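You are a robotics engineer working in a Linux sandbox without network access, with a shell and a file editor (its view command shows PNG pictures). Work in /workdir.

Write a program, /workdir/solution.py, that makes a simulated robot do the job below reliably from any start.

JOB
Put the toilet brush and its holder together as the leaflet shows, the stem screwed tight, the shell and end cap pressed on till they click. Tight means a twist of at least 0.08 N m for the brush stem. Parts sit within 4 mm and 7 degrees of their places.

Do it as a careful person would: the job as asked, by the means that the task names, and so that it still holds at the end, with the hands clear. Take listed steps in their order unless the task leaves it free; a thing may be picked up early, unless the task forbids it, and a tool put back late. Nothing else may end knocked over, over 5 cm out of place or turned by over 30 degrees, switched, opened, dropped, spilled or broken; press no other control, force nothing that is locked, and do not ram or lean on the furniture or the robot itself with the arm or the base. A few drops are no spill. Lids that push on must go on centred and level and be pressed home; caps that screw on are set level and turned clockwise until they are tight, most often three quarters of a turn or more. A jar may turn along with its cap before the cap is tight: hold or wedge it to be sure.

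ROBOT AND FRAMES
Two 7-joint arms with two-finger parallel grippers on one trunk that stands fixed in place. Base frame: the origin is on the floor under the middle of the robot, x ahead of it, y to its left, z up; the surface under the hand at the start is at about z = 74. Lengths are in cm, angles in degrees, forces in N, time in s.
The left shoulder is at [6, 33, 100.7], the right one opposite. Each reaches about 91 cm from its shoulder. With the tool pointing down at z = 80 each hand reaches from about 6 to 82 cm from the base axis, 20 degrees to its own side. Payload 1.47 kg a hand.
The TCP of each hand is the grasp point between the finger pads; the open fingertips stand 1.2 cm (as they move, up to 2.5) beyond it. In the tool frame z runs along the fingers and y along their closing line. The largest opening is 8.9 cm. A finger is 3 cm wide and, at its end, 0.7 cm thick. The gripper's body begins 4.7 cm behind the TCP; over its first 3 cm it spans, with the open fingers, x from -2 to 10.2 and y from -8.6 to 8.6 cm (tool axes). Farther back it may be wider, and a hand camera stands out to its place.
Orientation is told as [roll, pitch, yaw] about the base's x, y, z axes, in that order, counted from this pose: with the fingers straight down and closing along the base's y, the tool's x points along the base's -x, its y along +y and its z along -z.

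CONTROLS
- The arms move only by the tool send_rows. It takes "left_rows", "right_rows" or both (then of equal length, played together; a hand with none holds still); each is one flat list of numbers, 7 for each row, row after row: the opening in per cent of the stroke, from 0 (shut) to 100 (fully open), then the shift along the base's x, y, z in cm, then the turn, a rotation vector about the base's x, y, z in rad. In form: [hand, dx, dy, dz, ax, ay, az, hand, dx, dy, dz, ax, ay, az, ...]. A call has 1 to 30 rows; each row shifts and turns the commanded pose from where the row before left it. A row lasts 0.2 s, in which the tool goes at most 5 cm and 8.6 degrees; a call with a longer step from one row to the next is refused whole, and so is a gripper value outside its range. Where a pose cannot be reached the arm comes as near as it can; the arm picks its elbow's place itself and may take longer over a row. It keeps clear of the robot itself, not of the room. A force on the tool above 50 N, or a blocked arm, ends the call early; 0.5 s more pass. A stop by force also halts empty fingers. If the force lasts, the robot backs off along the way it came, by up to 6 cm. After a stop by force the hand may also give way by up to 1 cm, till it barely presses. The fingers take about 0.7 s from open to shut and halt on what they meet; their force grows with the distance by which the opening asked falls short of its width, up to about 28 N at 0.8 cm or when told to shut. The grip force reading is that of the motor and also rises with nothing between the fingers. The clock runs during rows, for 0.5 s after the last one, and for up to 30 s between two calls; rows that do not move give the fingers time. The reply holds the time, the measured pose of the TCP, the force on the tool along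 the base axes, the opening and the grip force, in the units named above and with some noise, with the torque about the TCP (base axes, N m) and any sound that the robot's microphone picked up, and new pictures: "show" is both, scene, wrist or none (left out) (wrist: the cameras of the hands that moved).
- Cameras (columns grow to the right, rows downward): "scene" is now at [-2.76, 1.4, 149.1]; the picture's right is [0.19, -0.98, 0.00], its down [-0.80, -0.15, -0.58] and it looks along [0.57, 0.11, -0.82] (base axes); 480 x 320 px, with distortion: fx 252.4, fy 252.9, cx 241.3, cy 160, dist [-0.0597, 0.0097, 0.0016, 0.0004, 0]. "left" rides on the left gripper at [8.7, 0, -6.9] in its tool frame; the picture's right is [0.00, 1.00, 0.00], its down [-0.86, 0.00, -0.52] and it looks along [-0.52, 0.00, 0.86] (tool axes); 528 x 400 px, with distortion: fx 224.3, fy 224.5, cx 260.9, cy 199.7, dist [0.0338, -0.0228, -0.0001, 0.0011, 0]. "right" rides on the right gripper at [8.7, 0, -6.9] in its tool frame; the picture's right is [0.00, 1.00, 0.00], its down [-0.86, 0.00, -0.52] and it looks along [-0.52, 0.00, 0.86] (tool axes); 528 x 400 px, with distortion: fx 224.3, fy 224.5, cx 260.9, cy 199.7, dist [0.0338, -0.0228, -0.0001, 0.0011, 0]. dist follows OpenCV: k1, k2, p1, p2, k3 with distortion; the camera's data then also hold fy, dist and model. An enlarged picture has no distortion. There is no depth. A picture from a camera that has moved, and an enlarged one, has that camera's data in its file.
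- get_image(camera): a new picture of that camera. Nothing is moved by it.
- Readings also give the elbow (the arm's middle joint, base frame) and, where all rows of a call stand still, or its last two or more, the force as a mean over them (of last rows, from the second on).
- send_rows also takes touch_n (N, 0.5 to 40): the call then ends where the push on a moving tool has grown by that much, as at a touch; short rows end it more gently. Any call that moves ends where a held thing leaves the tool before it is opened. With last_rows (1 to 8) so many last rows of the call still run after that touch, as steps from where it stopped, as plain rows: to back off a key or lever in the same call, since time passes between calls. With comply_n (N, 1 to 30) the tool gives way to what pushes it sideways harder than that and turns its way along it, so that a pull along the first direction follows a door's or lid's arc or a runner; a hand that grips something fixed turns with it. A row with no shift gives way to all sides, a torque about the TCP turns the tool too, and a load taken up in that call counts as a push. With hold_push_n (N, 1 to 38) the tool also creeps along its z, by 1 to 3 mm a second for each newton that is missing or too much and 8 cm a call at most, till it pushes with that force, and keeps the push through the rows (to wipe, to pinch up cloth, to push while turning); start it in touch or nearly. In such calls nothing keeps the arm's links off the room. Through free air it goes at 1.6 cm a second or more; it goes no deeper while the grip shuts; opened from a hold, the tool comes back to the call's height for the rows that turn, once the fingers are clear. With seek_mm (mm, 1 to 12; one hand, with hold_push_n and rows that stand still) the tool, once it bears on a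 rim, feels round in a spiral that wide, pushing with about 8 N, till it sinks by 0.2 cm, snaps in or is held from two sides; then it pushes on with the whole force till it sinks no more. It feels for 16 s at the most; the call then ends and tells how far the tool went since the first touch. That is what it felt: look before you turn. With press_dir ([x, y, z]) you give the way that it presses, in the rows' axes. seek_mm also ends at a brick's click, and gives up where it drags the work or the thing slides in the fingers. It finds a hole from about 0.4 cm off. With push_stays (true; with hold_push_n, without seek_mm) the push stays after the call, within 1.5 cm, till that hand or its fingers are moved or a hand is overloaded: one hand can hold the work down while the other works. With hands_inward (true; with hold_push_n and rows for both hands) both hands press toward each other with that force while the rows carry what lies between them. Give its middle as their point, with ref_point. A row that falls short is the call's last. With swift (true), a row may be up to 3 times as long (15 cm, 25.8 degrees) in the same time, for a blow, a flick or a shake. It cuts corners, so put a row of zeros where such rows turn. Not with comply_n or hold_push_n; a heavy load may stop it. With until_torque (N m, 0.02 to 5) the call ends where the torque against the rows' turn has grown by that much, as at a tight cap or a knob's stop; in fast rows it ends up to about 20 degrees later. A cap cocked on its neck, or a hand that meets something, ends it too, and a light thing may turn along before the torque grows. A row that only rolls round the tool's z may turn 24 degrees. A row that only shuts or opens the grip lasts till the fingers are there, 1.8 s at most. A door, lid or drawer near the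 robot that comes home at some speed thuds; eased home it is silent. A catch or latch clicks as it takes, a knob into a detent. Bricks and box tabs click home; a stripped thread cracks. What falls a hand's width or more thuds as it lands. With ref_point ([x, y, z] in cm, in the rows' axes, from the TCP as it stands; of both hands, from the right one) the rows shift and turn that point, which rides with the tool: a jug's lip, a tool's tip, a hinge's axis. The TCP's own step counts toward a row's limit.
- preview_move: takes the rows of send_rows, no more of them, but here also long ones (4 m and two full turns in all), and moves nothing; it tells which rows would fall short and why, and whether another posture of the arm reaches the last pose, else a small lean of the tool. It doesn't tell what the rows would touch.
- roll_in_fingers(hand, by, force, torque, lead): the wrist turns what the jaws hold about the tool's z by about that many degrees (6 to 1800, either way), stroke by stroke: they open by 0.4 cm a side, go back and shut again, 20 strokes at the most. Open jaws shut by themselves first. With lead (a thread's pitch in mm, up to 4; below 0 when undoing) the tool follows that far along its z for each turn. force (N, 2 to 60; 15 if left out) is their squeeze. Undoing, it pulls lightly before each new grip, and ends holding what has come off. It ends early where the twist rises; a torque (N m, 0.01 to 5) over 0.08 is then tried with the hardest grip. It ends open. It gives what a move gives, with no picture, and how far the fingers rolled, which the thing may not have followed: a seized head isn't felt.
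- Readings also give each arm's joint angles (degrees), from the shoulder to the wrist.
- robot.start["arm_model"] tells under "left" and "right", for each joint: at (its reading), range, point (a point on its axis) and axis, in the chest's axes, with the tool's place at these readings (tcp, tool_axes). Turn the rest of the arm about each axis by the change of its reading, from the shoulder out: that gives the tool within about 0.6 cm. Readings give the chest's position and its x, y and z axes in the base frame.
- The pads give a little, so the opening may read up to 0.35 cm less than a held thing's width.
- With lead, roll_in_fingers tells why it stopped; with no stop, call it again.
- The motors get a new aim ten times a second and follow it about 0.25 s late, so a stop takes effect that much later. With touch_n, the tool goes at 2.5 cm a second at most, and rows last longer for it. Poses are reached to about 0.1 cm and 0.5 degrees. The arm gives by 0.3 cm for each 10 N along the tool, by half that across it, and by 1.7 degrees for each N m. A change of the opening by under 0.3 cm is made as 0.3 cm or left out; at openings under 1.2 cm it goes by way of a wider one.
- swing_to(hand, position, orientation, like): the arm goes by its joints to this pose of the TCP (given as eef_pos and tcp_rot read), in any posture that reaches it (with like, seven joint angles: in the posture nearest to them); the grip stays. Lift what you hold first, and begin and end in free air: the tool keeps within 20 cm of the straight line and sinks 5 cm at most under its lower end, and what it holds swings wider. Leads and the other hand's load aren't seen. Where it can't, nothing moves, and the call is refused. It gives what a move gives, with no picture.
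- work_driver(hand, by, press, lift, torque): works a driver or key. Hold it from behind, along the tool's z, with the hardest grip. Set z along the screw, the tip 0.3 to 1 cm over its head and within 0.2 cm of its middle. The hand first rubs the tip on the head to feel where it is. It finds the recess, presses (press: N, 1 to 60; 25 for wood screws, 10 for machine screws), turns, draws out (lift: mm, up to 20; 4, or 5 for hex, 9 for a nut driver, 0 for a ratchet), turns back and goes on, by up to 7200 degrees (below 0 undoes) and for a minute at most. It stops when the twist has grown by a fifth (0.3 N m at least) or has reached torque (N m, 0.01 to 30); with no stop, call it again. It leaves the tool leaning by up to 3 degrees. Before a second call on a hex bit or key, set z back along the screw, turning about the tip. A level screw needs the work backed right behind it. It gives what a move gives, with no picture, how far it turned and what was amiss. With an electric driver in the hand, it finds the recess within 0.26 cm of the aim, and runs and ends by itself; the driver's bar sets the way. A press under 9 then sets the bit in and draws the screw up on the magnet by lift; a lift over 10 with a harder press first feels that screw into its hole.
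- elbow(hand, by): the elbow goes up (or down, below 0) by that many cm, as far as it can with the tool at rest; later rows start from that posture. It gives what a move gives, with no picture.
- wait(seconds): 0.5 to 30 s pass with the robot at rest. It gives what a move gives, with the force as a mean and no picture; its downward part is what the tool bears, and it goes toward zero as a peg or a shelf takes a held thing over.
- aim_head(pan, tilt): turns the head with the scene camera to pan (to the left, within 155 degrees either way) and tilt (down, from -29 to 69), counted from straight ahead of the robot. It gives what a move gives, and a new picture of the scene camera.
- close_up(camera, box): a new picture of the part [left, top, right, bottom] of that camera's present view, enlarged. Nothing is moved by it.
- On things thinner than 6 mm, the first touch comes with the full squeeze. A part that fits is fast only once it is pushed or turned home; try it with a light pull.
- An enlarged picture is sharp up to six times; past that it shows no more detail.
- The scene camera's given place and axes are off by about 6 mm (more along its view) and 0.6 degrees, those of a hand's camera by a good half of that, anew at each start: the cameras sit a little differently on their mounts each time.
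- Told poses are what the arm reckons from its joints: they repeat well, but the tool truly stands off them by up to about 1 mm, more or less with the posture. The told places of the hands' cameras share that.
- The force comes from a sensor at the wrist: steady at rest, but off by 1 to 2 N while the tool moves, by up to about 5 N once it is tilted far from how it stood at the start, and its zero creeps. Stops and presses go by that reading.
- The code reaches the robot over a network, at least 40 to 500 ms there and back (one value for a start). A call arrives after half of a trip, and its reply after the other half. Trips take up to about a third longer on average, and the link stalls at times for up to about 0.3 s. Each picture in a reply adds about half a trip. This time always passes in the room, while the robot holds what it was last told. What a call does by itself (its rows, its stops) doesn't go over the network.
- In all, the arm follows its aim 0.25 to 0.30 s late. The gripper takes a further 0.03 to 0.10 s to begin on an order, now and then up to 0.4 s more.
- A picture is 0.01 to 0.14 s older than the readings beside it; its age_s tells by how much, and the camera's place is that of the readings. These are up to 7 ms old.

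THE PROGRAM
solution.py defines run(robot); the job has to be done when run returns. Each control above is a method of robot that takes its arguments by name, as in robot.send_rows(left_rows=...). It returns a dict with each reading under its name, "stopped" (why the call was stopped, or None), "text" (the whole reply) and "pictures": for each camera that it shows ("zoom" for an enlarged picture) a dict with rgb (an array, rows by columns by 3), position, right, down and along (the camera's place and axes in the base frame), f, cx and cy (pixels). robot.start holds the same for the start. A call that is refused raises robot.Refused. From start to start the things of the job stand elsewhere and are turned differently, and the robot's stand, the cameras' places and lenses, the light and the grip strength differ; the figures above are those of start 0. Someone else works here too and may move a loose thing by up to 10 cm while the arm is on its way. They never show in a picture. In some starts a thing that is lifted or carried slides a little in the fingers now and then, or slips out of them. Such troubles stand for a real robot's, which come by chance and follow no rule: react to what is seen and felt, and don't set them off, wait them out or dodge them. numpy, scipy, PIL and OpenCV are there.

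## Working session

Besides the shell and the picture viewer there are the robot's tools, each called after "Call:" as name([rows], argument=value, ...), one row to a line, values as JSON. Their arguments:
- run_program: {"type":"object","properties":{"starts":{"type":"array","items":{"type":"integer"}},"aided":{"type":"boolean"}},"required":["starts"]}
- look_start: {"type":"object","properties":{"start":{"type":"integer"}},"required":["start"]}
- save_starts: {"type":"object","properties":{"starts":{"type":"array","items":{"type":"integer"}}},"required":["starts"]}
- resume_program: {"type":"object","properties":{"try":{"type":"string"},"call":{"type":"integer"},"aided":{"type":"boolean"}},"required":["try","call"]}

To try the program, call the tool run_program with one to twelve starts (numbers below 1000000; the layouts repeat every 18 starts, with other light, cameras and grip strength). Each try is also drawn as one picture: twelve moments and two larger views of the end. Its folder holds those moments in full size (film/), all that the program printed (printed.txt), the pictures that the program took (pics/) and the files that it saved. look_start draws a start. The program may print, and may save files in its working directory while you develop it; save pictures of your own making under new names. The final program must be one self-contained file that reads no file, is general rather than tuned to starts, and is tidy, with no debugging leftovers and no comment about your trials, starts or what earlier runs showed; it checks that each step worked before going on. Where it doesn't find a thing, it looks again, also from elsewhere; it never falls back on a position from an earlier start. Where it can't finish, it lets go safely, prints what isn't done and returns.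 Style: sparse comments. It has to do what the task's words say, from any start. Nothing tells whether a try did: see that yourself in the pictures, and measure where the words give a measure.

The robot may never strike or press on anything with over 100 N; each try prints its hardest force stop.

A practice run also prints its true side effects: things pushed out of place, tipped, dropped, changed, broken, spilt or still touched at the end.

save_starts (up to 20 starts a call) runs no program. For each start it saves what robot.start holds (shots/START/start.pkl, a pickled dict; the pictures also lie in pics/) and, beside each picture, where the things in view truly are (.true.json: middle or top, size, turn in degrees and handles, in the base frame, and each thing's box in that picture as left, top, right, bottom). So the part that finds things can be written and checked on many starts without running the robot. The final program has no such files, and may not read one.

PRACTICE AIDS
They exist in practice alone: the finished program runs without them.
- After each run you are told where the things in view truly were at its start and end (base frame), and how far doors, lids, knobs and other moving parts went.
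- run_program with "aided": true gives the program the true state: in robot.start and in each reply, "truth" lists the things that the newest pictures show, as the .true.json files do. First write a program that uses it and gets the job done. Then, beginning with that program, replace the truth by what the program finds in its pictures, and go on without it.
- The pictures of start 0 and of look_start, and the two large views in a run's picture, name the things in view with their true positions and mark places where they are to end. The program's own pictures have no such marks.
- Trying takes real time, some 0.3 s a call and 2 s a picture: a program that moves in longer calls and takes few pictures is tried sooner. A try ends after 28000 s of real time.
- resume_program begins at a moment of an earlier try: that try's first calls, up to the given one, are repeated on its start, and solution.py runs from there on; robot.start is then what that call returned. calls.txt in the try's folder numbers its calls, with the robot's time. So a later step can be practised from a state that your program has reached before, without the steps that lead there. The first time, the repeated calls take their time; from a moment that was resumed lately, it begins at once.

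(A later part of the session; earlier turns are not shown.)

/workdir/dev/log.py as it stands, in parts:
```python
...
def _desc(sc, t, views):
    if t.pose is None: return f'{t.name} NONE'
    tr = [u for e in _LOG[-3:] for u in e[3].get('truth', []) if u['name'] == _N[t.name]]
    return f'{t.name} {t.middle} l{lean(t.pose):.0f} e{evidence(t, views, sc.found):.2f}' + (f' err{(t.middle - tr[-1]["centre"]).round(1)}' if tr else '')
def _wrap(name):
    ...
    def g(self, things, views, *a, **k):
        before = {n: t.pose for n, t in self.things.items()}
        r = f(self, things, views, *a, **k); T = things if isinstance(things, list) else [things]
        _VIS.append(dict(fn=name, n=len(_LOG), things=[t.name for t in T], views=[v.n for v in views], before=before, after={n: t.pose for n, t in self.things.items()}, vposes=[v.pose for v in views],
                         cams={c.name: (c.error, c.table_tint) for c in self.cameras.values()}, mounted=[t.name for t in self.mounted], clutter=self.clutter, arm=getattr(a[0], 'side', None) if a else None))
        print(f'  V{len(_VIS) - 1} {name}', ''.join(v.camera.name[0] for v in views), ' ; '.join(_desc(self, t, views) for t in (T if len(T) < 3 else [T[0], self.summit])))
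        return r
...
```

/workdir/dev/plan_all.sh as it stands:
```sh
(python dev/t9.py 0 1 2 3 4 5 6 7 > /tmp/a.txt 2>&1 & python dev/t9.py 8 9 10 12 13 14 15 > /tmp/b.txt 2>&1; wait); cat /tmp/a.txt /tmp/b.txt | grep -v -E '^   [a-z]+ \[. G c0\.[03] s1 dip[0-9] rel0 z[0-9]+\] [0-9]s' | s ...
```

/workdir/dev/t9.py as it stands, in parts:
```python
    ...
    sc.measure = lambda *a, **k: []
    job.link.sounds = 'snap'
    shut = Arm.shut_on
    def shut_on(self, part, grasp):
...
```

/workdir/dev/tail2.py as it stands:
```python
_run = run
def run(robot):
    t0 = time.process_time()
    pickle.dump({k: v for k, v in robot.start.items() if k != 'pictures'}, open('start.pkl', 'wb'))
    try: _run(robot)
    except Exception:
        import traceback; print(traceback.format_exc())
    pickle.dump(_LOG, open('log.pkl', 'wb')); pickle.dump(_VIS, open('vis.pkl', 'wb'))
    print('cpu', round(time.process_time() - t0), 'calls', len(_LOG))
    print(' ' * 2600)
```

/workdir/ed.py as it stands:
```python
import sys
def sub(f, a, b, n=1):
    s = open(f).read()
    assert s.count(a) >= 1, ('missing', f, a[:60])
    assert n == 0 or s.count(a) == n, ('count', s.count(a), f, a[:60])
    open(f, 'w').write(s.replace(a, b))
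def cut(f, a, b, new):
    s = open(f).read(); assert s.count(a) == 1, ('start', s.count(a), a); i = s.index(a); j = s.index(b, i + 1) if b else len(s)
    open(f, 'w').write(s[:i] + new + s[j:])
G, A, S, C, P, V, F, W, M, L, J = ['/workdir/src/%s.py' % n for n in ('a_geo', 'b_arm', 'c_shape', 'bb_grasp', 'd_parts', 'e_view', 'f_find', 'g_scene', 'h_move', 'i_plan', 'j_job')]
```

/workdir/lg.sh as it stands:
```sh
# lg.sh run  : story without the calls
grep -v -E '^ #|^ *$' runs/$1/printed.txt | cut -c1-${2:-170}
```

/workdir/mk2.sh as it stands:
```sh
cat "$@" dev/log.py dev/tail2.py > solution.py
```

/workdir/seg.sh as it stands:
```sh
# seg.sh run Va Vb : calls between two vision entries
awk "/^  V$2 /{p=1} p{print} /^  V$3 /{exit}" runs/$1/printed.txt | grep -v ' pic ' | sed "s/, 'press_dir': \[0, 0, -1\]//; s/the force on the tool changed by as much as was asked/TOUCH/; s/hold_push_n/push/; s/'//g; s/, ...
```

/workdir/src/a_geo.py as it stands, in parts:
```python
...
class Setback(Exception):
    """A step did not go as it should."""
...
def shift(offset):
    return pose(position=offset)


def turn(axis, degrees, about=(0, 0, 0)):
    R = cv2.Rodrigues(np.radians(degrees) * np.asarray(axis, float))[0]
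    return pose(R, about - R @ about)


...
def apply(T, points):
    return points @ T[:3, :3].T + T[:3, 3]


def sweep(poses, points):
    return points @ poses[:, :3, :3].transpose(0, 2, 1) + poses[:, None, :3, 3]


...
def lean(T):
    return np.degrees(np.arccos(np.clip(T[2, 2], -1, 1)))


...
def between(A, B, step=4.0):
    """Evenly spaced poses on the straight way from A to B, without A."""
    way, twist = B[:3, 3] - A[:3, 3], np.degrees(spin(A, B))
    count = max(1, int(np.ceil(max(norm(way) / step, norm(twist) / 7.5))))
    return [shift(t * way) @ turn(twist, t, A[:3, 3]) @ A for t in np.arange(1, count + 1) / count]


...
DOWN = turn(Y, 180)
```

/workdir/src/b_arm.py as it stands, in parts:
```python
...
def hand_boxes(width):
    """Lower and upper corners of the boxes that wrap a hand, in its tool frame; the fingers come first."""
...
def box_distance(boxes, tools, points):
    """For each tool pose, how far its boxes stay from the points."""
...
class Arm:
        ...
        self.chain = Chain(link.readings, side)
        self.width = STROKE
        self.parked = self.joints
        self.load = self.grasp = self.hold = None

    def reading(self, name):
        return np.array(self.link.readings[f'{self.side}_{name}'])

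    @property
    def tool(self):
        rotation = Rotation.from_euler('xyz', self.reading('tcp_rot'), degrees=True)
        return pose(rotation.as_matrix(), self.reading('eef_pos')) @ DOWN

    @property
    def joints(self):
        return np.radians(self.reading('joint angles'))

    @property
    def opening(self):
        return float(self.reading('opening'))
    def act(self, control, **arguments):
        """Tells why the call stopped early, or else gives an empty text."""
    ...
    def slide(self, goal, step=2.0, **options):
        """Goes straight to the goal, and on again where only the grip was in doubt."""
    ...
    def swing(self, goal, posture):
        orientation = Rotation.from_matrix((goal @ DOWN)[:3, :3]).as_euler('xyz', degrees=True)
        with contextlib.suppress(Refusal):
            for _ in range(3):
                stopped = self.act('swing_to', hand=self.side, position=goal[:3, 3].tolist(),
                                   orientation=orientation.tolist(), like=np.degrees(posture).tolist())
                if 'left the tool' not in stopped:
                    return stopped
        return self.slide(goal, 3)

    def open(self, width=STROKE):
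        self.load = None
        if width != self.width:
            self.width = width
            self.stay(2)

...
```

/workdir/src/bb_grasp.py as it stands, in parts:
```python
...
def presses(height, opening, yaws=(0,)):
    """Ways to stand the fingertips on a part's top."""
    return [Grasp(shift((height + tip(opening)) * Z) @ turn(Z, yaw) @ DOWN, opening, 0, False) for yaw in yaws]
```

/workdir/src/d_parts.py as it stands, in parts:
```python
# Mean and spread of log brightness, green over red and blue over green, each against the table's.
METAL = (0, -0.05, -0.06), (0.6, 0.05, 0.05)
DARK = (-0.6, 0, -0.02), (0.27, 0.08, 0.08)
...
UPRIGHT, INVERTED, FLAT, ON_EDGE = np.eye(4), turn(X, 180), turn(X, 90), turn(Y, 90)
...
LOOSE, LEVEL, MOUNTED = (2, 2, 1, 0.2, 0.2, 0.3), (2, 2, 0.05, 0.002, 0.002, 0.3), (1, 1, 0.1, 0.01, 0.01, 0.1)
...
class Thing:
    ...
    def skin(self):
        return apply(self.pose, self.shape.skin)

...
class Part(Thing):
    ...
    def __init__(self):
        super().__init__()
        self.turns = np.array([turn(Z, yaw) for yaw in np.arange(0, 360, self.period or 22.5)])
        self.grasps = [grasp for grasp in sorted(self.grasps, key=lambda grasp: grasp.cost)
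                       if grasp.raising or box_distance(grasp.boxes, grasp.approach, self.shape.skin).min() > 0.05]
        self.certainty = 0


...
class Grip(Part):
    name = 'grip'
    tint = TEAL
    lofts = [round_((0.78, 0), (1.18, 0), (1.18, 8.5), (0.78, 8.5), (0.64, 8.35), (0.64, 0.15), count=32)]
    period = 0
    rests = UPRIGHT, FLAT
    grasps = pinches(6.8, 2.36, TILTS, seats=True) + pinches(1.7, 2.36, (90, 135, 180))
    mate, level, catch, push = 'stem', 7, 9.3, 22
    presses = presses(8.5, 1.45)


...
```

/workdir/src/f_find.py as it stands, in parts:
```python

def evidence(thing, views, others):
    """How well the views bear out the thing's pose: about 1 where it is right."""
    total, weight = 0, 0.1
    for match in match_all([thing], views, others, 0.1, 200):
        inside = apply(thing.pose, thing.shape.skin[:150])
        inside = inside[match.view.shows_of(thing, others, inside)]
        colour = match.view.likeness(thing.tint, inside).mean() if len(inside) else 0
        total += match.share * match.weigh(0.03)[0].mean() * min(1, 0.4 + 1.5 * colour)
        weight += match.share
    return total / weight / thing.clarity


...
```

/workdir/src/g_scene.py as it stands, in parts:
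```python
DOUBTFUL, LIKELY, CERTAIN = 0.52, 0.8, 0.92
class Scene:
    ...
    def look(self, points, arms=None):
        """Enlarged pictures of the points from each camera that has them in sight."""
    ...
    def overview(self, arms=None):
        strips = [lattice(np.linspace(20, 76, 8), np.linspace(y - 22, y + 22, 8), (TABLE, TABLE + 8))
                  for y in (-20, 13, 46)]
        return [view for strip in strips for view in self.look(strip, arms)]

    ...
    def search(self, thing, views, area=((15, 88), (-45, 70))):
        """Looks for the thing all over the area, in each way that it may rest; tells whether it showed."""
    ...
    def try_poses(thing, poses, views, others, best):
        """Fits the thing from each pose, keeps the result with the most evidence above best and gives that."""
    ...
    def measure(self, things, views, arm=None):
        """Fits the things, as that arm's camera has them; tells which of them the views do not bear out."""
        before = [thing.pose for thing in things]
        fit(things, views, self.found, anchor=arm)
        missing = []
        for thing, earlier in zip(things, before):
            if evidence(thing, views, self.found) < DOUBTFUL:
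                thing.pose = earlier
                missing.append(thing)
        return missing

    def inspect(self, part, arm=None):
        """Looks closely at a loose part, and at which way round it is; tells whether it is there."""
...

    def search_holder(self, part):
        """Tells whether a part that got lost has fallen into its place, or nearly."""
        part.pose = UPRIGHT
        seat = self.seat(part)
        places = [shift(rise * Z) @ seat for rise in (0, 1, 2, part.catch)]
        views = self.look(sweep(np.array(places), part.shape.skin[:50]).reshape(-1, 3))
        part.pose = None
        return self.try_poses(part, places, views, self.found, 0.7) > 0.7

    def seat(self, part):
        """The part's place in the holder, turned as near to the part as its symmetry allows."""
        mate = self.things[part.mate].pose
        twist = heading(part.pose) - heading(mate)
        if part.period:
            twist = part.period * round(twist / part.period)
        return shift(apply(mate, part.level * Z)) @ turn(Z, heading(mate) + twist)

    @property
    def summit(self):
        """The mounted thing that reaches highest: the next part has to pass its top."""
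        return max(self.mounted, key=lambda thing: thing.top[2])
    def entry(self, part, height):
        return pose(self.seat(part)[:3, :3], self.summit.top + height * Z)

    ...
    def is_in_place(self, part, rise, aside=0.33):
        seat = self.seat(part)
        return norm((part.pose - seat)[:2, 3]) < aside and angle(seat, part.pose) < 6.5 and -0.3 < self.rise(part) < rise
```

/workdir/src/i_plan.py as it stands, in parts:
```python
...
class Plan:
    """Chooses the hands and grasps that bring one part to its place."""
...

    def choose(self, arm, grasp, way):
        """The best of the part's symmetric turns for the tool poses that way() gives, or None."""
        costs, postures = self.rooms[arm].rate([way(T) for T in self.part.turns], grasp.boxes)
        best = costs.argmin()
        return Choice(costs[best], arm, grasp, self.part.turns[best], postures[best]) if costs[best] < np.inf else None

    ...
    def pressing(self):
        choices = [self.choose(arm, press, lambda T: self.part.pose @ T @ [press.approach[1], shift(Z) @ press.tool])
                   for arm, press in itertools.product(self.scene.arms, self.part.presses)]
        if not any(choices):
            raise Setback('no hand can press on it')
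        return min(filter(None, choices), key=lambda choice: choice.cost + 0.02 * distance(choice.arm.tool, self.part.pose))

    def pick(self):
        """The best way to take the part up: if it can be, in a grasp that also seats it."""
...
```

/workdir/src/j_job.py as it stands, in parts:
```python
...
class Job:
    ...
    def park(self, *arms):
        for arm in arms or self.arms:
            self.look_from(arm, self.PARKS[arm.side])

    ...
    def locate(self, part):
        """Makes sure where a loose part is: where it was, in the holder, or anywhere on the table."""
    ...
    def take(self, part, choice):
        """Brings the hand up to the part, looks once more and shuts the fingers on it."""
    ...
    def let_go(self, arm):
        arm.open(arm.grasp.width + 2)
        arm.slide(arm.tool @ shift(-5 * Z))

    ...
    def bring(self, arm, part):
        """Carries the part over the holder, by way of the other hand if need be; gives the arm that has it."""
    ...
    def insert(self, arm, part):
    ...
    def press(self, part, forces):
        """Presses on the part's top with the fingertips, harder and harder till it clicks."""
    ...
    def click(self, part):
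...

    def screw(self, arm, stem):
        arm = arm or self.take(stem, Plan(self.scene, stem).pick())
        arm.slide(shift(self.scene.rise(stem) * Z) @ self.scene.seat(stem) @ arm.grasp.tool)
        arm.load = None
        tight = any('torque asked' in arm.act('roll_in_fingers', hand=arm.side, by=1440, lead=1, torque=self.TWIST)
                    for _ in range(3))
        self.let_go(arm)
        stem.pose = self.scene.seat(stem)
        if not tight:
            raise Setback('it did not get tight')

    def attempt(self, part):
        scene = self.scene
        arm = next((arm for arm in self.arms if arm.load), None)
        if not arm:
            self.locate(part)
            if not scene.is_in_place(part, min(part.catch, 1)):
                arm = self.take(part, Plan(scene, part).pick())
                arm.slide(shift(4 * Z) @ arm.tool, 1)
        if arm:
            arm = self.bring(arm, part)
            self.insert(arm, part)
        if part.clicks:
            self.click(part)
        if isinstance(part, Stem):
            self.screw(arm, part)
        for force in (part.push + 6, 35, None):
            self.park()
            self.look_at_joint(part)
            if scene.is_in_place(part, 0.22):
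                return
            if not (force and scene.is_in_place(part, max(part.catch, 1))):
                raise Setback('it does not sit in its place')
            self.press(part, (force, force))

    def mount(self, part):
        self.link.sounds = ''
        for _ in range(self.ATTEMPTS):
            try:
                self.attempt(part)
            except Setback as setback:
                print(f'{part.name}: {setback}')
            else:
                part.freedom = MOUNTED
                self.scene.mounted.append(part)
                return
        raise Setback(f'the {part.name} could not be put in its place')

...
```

View /workdir/pics/m1.png

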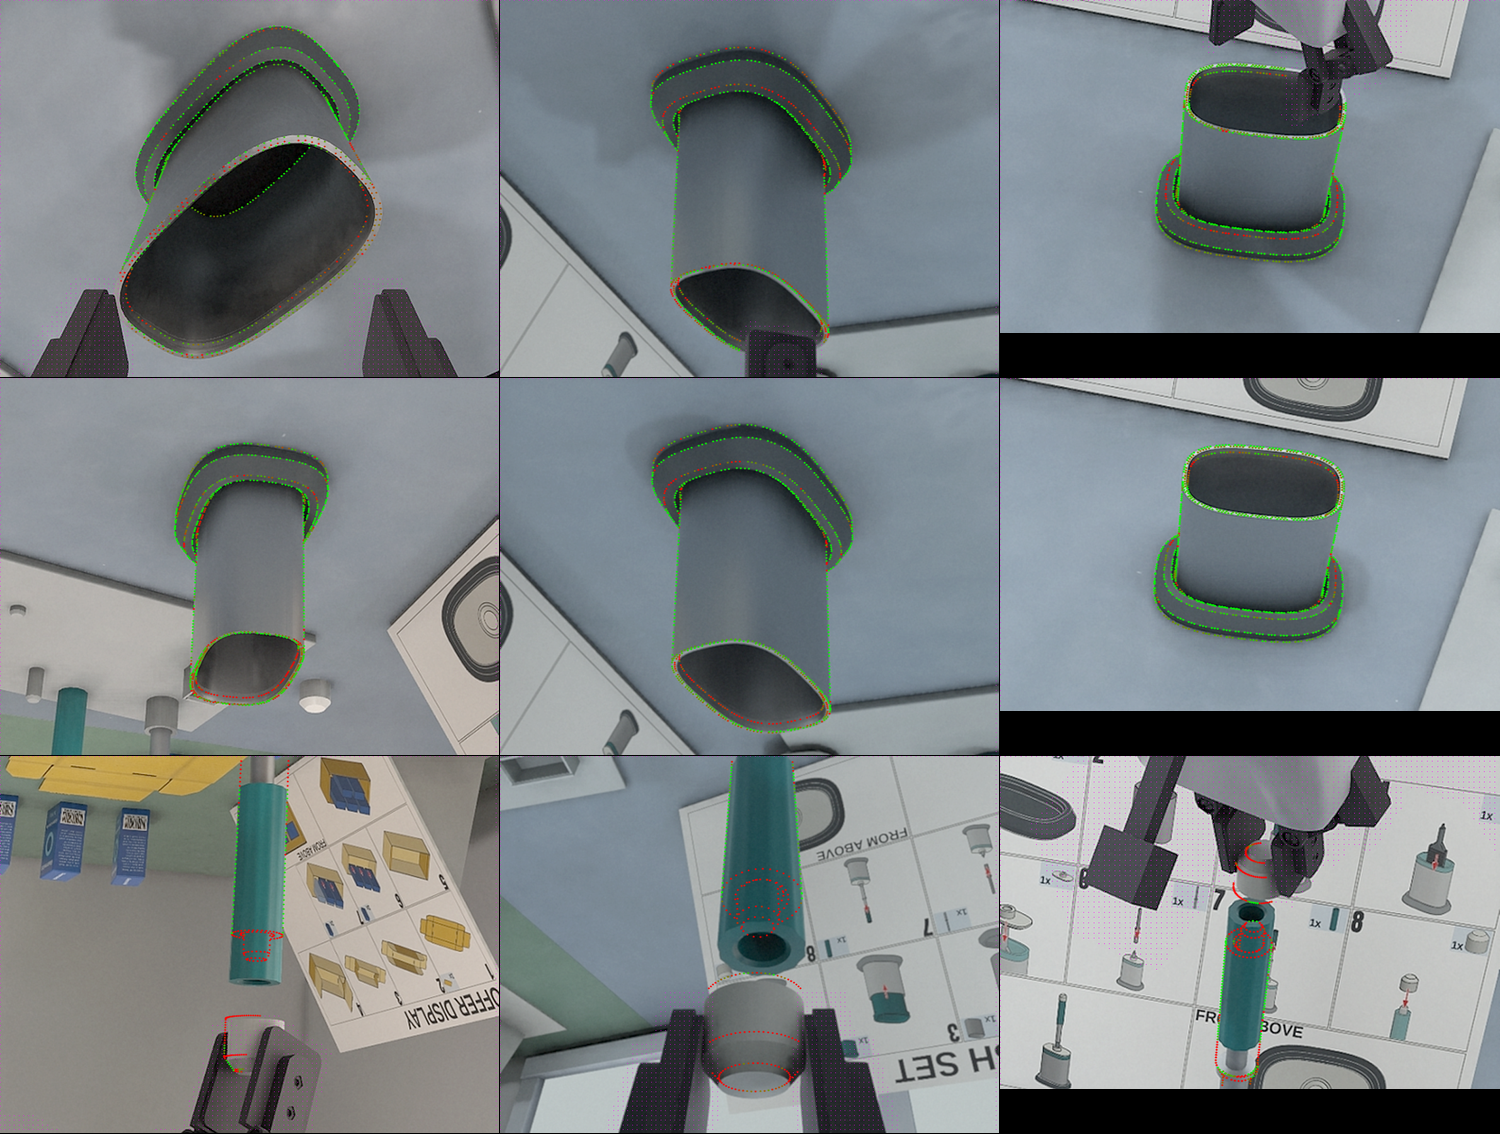

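```bash
cd /workdir && bash lg.sh 022_start1 | awk '/attempt guard/{p=1} p' | grep -v '^>> take' | head -60 | cut -c1-150; grep -B3 "slipped" runs/022_start1/printed.txt | cut -c1-260; bash seg.sh 022_start5 13 16 150
```

```text
>> attempt guard
  V25 measure lrs guard [53.67 34.11 75.66] l7 e1.08 err[-0.   0.1 -0. ]
  V26 measure lrs guard [53.64 34.08 75.78] l7 e1.08 err[-0.1  0.1  0.1]
<< take left c0.3 seatsTrue [-0.   -0.    3.73] [ 0.  0. -1.]
guard: it slipped out of the fingers
>> attempt guard
  V27 measure lrs foot [48.15 15.7  74.9 ] l0 e1.00 err[-0.1  0.1  0. ] ; head [48.31 15.68 84.18] l0 e1.36 err[ 0.   0.1 -0. ]
  V28 search lrslrslrs guard [54.25 32.61 75.27] l1 e1.03 err[-0.   0.1  0.1]
  V29 measure lrs guard [54.24 32.58 75.26] l1 e1.05 err[-0.1  0.1  0.1]
  V30 measure lrs guard [54.26 32.58 75.34] l1 e1.07 err[-0.   0.1  0.1]
<< take left c0.3 seatsTrue [-0.   -0.    3.73] [ 0.  0. -1.]
>> insert left guard
  V31 measure lrs guard [48.31 15.79 94.75] l0 e0.71 err[0.  0.1 0. ] ; head [48.33 15.66 84.23] l0 e1.22 err[0.  0.1 0. ]
  V32 measure lrs guard [48.18 15.76 87.07] l0 e1.07 err[-0.   0.1  0.1] ; head [48.26 15.67 84.2 ] l0 e1.10 err[-0.   0.1  0. ]
>> attempt stem
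  V33 measure lrs stem [ 53.98 -16.92  83.02] l0 e1.15 err[-0.   0.1  0. ]
  V34 measure lr stem [ 54.02 -16.8   82.89] l0 e0.96 err[ 0.   0.2 -0.1]
<< take right c0.0 seatsFalse [-0.85  0.    9.61] [ 0.94  0.   -0.34]
>> hand_over right 
  V35 measure lrs stem [43.94 -3.73 88.1 ] l36 e1.15 err[-0.1 -0.   0. ]
<< take left c0.0 seatsTrue [-0.   0.  16.1] [ 0.  0. -1.]
>> insert left stem
  V36 measure lrs stem [ 48.33  15.61 101.77] l0 e1.15 err[-0.1  0.1  0.1] ; head [48.3  15.64 84.24] l0 e1.08 err[-0.  0.  0.]
>> screw left stem
  V37 measure lrs stem [48.28 15.73 98.29] l0 e1.12 err[-0.   0.1 -0. ] ; head [48.26 15.71 84.18] l0 e0.98 err[-0.   0.1 -0. ]
>> attempt grip
  V38 measure lrs grip [ 64.6  -10.3   75.16] l90 e1.11 err[-0.1 -0.   0.1]
  V39 measure lr grip [ 64.63 -10.33  75.22] l90 e1.03 err[-0.1 -0.   0.1]
<< take right c1.7 seatsTrue [-2.02  0.    7.54] [ 0.71  0.   -0.71]
grip: it slipped out of the fingers
>> attempt grip
  V40 measure lrs foot [48.16 15.74 74.94] l0 e0.98 err[-0.   0.1  0. ] ; stem [48.3  15.75 98.24] l0 e0.86 err[ 0.   0.2 -0.1]
  V41 search lrslrslrs grip [65.38 -9.77 74.96] l90 e0.92 err[-0.   0.1 -0.1]
  V42 measure lrs grip [65.34 -9.85 75.11] l90 e1.09 err[-0.1  0.1  0. ]
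  V43 measure lrs grip [65.42 -9.87 75.2 ] l90 e1.08 err[0.  0.  0.1]
<< take right c2.1 seatsTrue [1.8 0.  6.8] [-1.  0. -0.]
solution.py:1343: UserWarning: Gimbal lock detected. Setting third angle to zero since it is not possible to uniquely determine all angles.
  Room(self.scene, arm).travel(goal, posture)
>> insert right grip
  V44 measure lrs grip [ 48.35  15.77 113.08] l0 e1.13 err[-0.1 -0.  -0. ] ; stem [48.28 15.64 98.21] l0 e1.15 err[-0.   0.  -0.1]
  V45 measure lrs grip [ 48.29  15.73 101.34] l1 e1.07 err[-0.   0.1  0. ] ; stem [48.3  15.72 98.28] l0 e0.89 err[-0.   0.1 -0. ]
>> attempt cap
  V46 measure lrs cap [ 39.13 -25.66  75.09] l0 e1.09 err[-0.1  0.   0.1]
  flip cap [-0. -0.  1.] 0.45
  V47 measure lrs cap [ 39.14 -25.66  75.13] l0 e0.91 err[-0.1  0.   0.1]
  flip cap [-0. -0.  1.] 0.81
<< take left c0.3 seatsTrue [-0.    0.    2.85] [ 0.  0. -1.]
>> insert left cap
  V48 measure lrs cap [ 48.24  15.76 109.79] l0 e0.57 err[-0.1  0.1  0.1] ; stem [48.24 15.7  98.31] l0 e0.69 err[-0.1  0.1  0. ]
>> press cap 
  V49 measure lrs cap [ 48.34  15.63 106.75] l0 e0.94 err[-0.1  0.   0. ] ; stem [48.27 15.66 98.29] l0 e0.65 err[-0.   0.1 -0. ]
  V50 measure lrs cap [ 48.32  15.7  106.64] l0 e1.19 err[-0.1  0.1  0. ] ; stem [48.3  15.7  98.28] l0 e0.69 err[-0.1  0.1 -0. ]
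The brush and its holder are put together.
cpu 49 calls 402
 #177 t230 send5 L  [53.58, 33.74, 82.22] [-6.2, 2.9, -158.2] F [-0.2, 0.3, 0.3] op 3.01 
 #178 t231 swin L  [54.4, 30.04, 86.64] [-4.0, 4.5, -154.2] F [0.9, -3.7, 8.0] op 0.0 stopped (left hand): the held thing left the tool; the commanded pose is now the measured one
 #179 t233 send3 L  [54.07, 30.5, 89.96] [-4.8, 3.9, -153.9] F [-0.3, 0.0, 0.4] op 0.0 
guard: it slipped out of the fingers
--
<< take right c1.7 seatsTrue [-2.02  0.    7.54] [ 0.71  0.   -0.71]
 #299 t450 send5 R  [61.35, -9.87, 81.3] [-0.8, 45.2, 172.8] F [-0.1, -0.7, -0.4] op 0.0 stopped in row 5 (right hand): the held thing left the tool; the commanded pose is now the measured one
 #300 t452 send3 R  [61.3, -9.9, 85.32] [-0.8, 45.2, 172.8] F [-0.1, -0.6, -0.2] op 0.0 
grip: it slipped out of the fingers
  V13 measure lrs shell [45.86 45.99 77.45] l90 e0.98 err[0.2 0.1 0.3]
  flip shell [1.   0.05 0.01] 0.222
 #61 t81 send2 L  [55.04,45.19,84.74] [49.6,-10.2,92.7] F [-0.7,-0.5,-0.4] op 3.64 
 #62 t84 send15 L {touch_n: 6} [50.43,45.55,80.95] [49.5,-9.7,93.2] F [-0.6,-0.4,-0.3] op 3.64 
 #63 t87 send12 L  [45.15,44.44,86.16] [49.6,-9.7,93.2] F [-0.9,-0.2,-0.7] op 3.64 
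 #64 t89 send2 L  [45.16,44.45,86.14] [49.5,-9.6,93.2] F [-0.6,-0.3,-0.3] op 0.36 
<< take left c0.5 seatsTrue [ 0.    2.75 10.5 ] [ 0.  0. -1.]
 #65 t90 send5 L  [45.16,44.46,90.24] [49.5,-9.6,93.2] F [-1.0,-0.2,-1.3] op 0.36 
 #66 t92 swin L  [49.16,40.25,89.77] [25.6,-29.3,126.1] F [-0.7,0.1,-1.3] op 0.36 
 #67 t94 swin L  [53.41,34.88,90.43] [-3.2,-24.3,173.4] F [-0.8,-0.1,-1.2] op 0.36 
 #68 t96 swin L  [56.7,29.54,92.08] [-9.0,-8.5,-150.4] F [-0.6,-0.2,-1.4] op 0.36 
 #69 t97 swin L  [59.44,23.89,94.7] [0.0,0.0,-114.2] F [-0.6,0.0,-1.5] op 0.36 
 #70 t99 send5 L  [59.34,23.87,88.58] [0.0,0.0,-114.2] F [-0.5,-0.2,-1.4] op 0.36 
>> insert left shell
  V14 measure lrs shell [56.81 24.51 82.14] l0 e0.60 err[0.2 0.  0. ] ; foot [56.94 25.08 74.95] l0 e0.93 err[ 0.2 -0.   0.1]
 #74 t100 send2 L  [59.45,24.51,88.34] [0.1,0.0,-112.7] F [-0.5,-0.1,-1.2] op 0.36 
  V15 measure lrs shell [56.96 25.09 81.9 ] l0 e0.60 err[ 0.2 -0.   0.1] ; foot [56.96 25.07 75.02] l0 e0.88 err[ 0.3 -0.   0.1]
 #78 t102 send2 L  [59.44,24.51,88.28] [0.2,0.7,-112.3] F [-0.5,0.1,-1.5] op 0.36 
 #79 t104 send6 L {touch_n: 5} [59.52,24.42,86.72] [0.1,0.3,-112.3] F [-0.6,0.1,0.3] op 0.36 stopped in row 6 (left hand): TOUCH; the commanded pose n
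 #80 t106 send8 L {push: 12} [59.72,24.39,86.62] [0.3,0.3,-112.3] F [-1.1,0.2,11.0] op 0.4 
 #81 t109 send2 L  [59.63,24.41,86.72] [0.1,0.3,-112.3] F [-0.7,-0.2,-0.1] op 2.27 
 #82 t110 send4 L  [59.48,24.37,90.85] [0.1,0.3,-112.3] F [-0.2,-0.1,-0.5] op 2.27 
>> press shell 
 #83 t112 send2 L  [59.48,24.37,90.85] [0.1,0.3,-112.3] F [-0.2,-0.1,-0.5] op 6.8 
 #84 t113 swin L  [58.18,24.7,90.57] [0.0,0.3,-135.9] F [-0.7,-0.4,-0.5] op 6.8 
 #85 t114 swin L  [56.97,25.05,90.32] [-0.1,0.0,-159.4] F [-0.3,0.0,-0.2] op 6.8 
  V16 measure lrs shell [56.86 24.99 80.27] l0 e0.57 err[ 0.1 -0.1  0.1] ; foot [56.85 25.   74.96] l0 e0.88 err[ 0.2 -0.1  0.1]
```

```bash
cd /workdir && python - <<'EOF'
from ed import *
# grasps
sub(C, """    @property
    def boxes(self):
        return np.r_[hand_boxes(self.width + 0.2)[:2], hand_boxes(self.opening)]
""", """    def boxes(self, slack=-0.3):
        \"\"\"The room that the hand takes up, open and shut.\"\"\"
        return np.r_[hand_boxes(self.width + slack)[:2], hand_boxes(self.opening)]
""")
sub(P, "box_distance(grasp.boxes, grasp.approach", "box_distance(grasp.boxes(0.2), grasp.approach")
s = open(L).read().replace('.boxes', '.boxes()'); open(L, 'w').write(s)
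sub(P, "presses = presses(8.5, 1.45)", "presses = presses(8.5, 1.55)")
sub(L, """    def choose(self, arm, grasp, way):""", """    def choose(self, arm, grasp, way, slack=-0.3):""")
sub(L, "for T in self.part.turns], grasp.boxes())", "for T in self.part.turns], grasp.boxes(slack))")
sub(L, "[press.approach[1], shift(Z) @ press.tool])", "[press.approach[1], shift(Z) @ press.tool], 1)")
# evidence
cut(V, "def evidence(", None, "") if False else None
import re
for f in (V, F):
    if 'def evidence' in open(f).read():
        sub(f, "def evidence(thing, views, others):", "def evidence(thing, views, others, colourless=0.4):")
        sub(f, '''"""How well the views bear out the thing's pose: about 1 where it is right."""''', '''"""How well the views bear out the thing's pose: about 1 where it is right, or colourless by its edges alone."""''')
        sub(f, "min(1, 0.4 + 1.5 * colour)", "min(1, colourless + 1.5 * colour)")
sub(P, "METAL = (0, -0.05, -0.06), (0.6, 0.05, 0.05)", "METAL = (-0.1, -0.04, -0.04), (0.65, 0.055, 0.06)")
sub(W, "if evidence(thing, views, self.found) < DOUBTFUL:", "if evidence(thing, views, self.found, 0.85) < LIKELY - 0.15:")
cut(W, "    def search_holder(", "    def seat(", '''    def search_holder(self, part):
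        """Tells whether the part is in its place or on the way there."""
        part.pose = UPRIGHT if part.pose is None else part.pose
        places = [shift(rise * Z) @ self.seat(part) for rise in np.arange(0, part.catch + 2, 0.7)]
        views = self.look(sweep(np.array(places), part.shape.skin[:50]).reshape(-1, 3))
        if self.try_poses(part, places, views, self.found, 0.65) > 0.65:
            return part not in self.measure([part, *self.mounted], views)
        part.pose = None
        return False

    def review(self):
        """Looks again for those loose parts that are not where they were."""
        loose = [part for part in self.found if part.freedom is LOOSE]
        before = {part: part.pose for part in loose}
        views = self.look(np.concatenate([part.skin[:40] for part in loose]))
        for part in self.measure(loose, views):
            if not self.inspect(part) and not self.search(part, self.overview()):
                part.pose = before[part]

''')
cut(J, "    def screw(", "    def mount(", '''    def screw(self, arm, stem):
        if arm and (abs(apply(inv(arm.tool), stem.top)[0]) > 0.35 or lean(arm.tool @ DOWN) > 2):
            self.let_go(arm)
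            arm = None
        arm = arm or self.take(stem, Plan(self.scene, stem).pick())
        arm.load = None
        tight = any('torque asked' in arm.act('roll_in_fingers', hand=arm.side, by=1440, lead=1, torque=self.TWIST)
                    for _ in range(4))
        self.let_go(arm)
        if not tight:
            raise Setback('it did not get tight')

    def attempt(self, part):
        scene = self.scene
        arm = next((arm for arm in self.arms if arm.load), None)
        if not arm:
            self.locate(part)
            if not scene.is_in_place(part, part.catch):
                arm = self.take(part, Plan(scene, part).pick())
                arm.slide(shift(4 * Z) @ arm.tool, 1)
        if arm:
            arm = self.bring(arm, part)
            self.insert(arm, part)
        if part.clicks:
            self.click(part)
        if isinstance(part, Stem):
            self.screw(arm, part)
        for force in (part.push + 8, 36, None):
            self.park()
            if not scene.search_holder(part):
                raise Setback('it does not show in the holder')
            if scene.is_in_place(part, 0.22):
                return
            if not (force and scene.is_in_place(part, max(part.catch, 1))):
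                raise Setback('it does not sit in its place')
            self.press(part, (force, force))

''')
sub(J, """        self.link.sounds = ''
""", """        self.link.sounds = ''
        self.scene.review()
""")
sub(A, """        orientation = Rotation.from_matrix((goal @ DOWN)[:3, :3]).as_euler('xyz', degrees=True)
""", """        orientation = Rotation.from_matrix((goal @ DOWN @ turn(Y, 0.01))[:3, :3]).as_euler('xyz', degrees=True)
""")
sub('dev/log.py', "e{evidence(t, views, sc.found):.2f}", "e{evidence(t, views, sc.found):.2f}/{evidence(t, views, sc.found, .85):.2f}")
sub('dev/log.py', "(T if len(T) < 3 else [T[0], self.summit])", "(T if len(T) < 3 or T[-1] not in self.mounted else [T[0], self.summit])")
sub('dev/t9.py', "    job.link.sounds = 'snap'\n", "    def sh(part): part.pose = sc.seat(part); return True\n    sc.search_holder = sh\n")
s = open('dev/t13.py').read().replace('g.boxes', 'g.boxes()'); open('dev/t13.py', 'w').write(s)
EOF
timeout 570 bash dev/plan_all.sh | grep -E "layout|FAIL|cup|Error|TRAVEL" | paste -s | cut -c1-1500
```

```text
layout 0	layout 1	layout 2	layout 3	layout 4	layout 5	layout 6	layout 7	layout 8	layout 9	layout 10	layout 12	layout 13	layout 14	layout 15
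```

```bash
cd /workdir && python - <<'EOF'
from ed import *
sub(W, """        places = [shift(rise * Z) @ self.seat(part) for rise in np.arange(0, part.catch + 2, 0.7)]
""", """        places = [self.seat(part), *between(self.seat(part), self.entry(part, 0), 0.8)]
""")
EOF
bash mk2.sh src/*.py; python -c "import solution"
```

```text
(no output)
```

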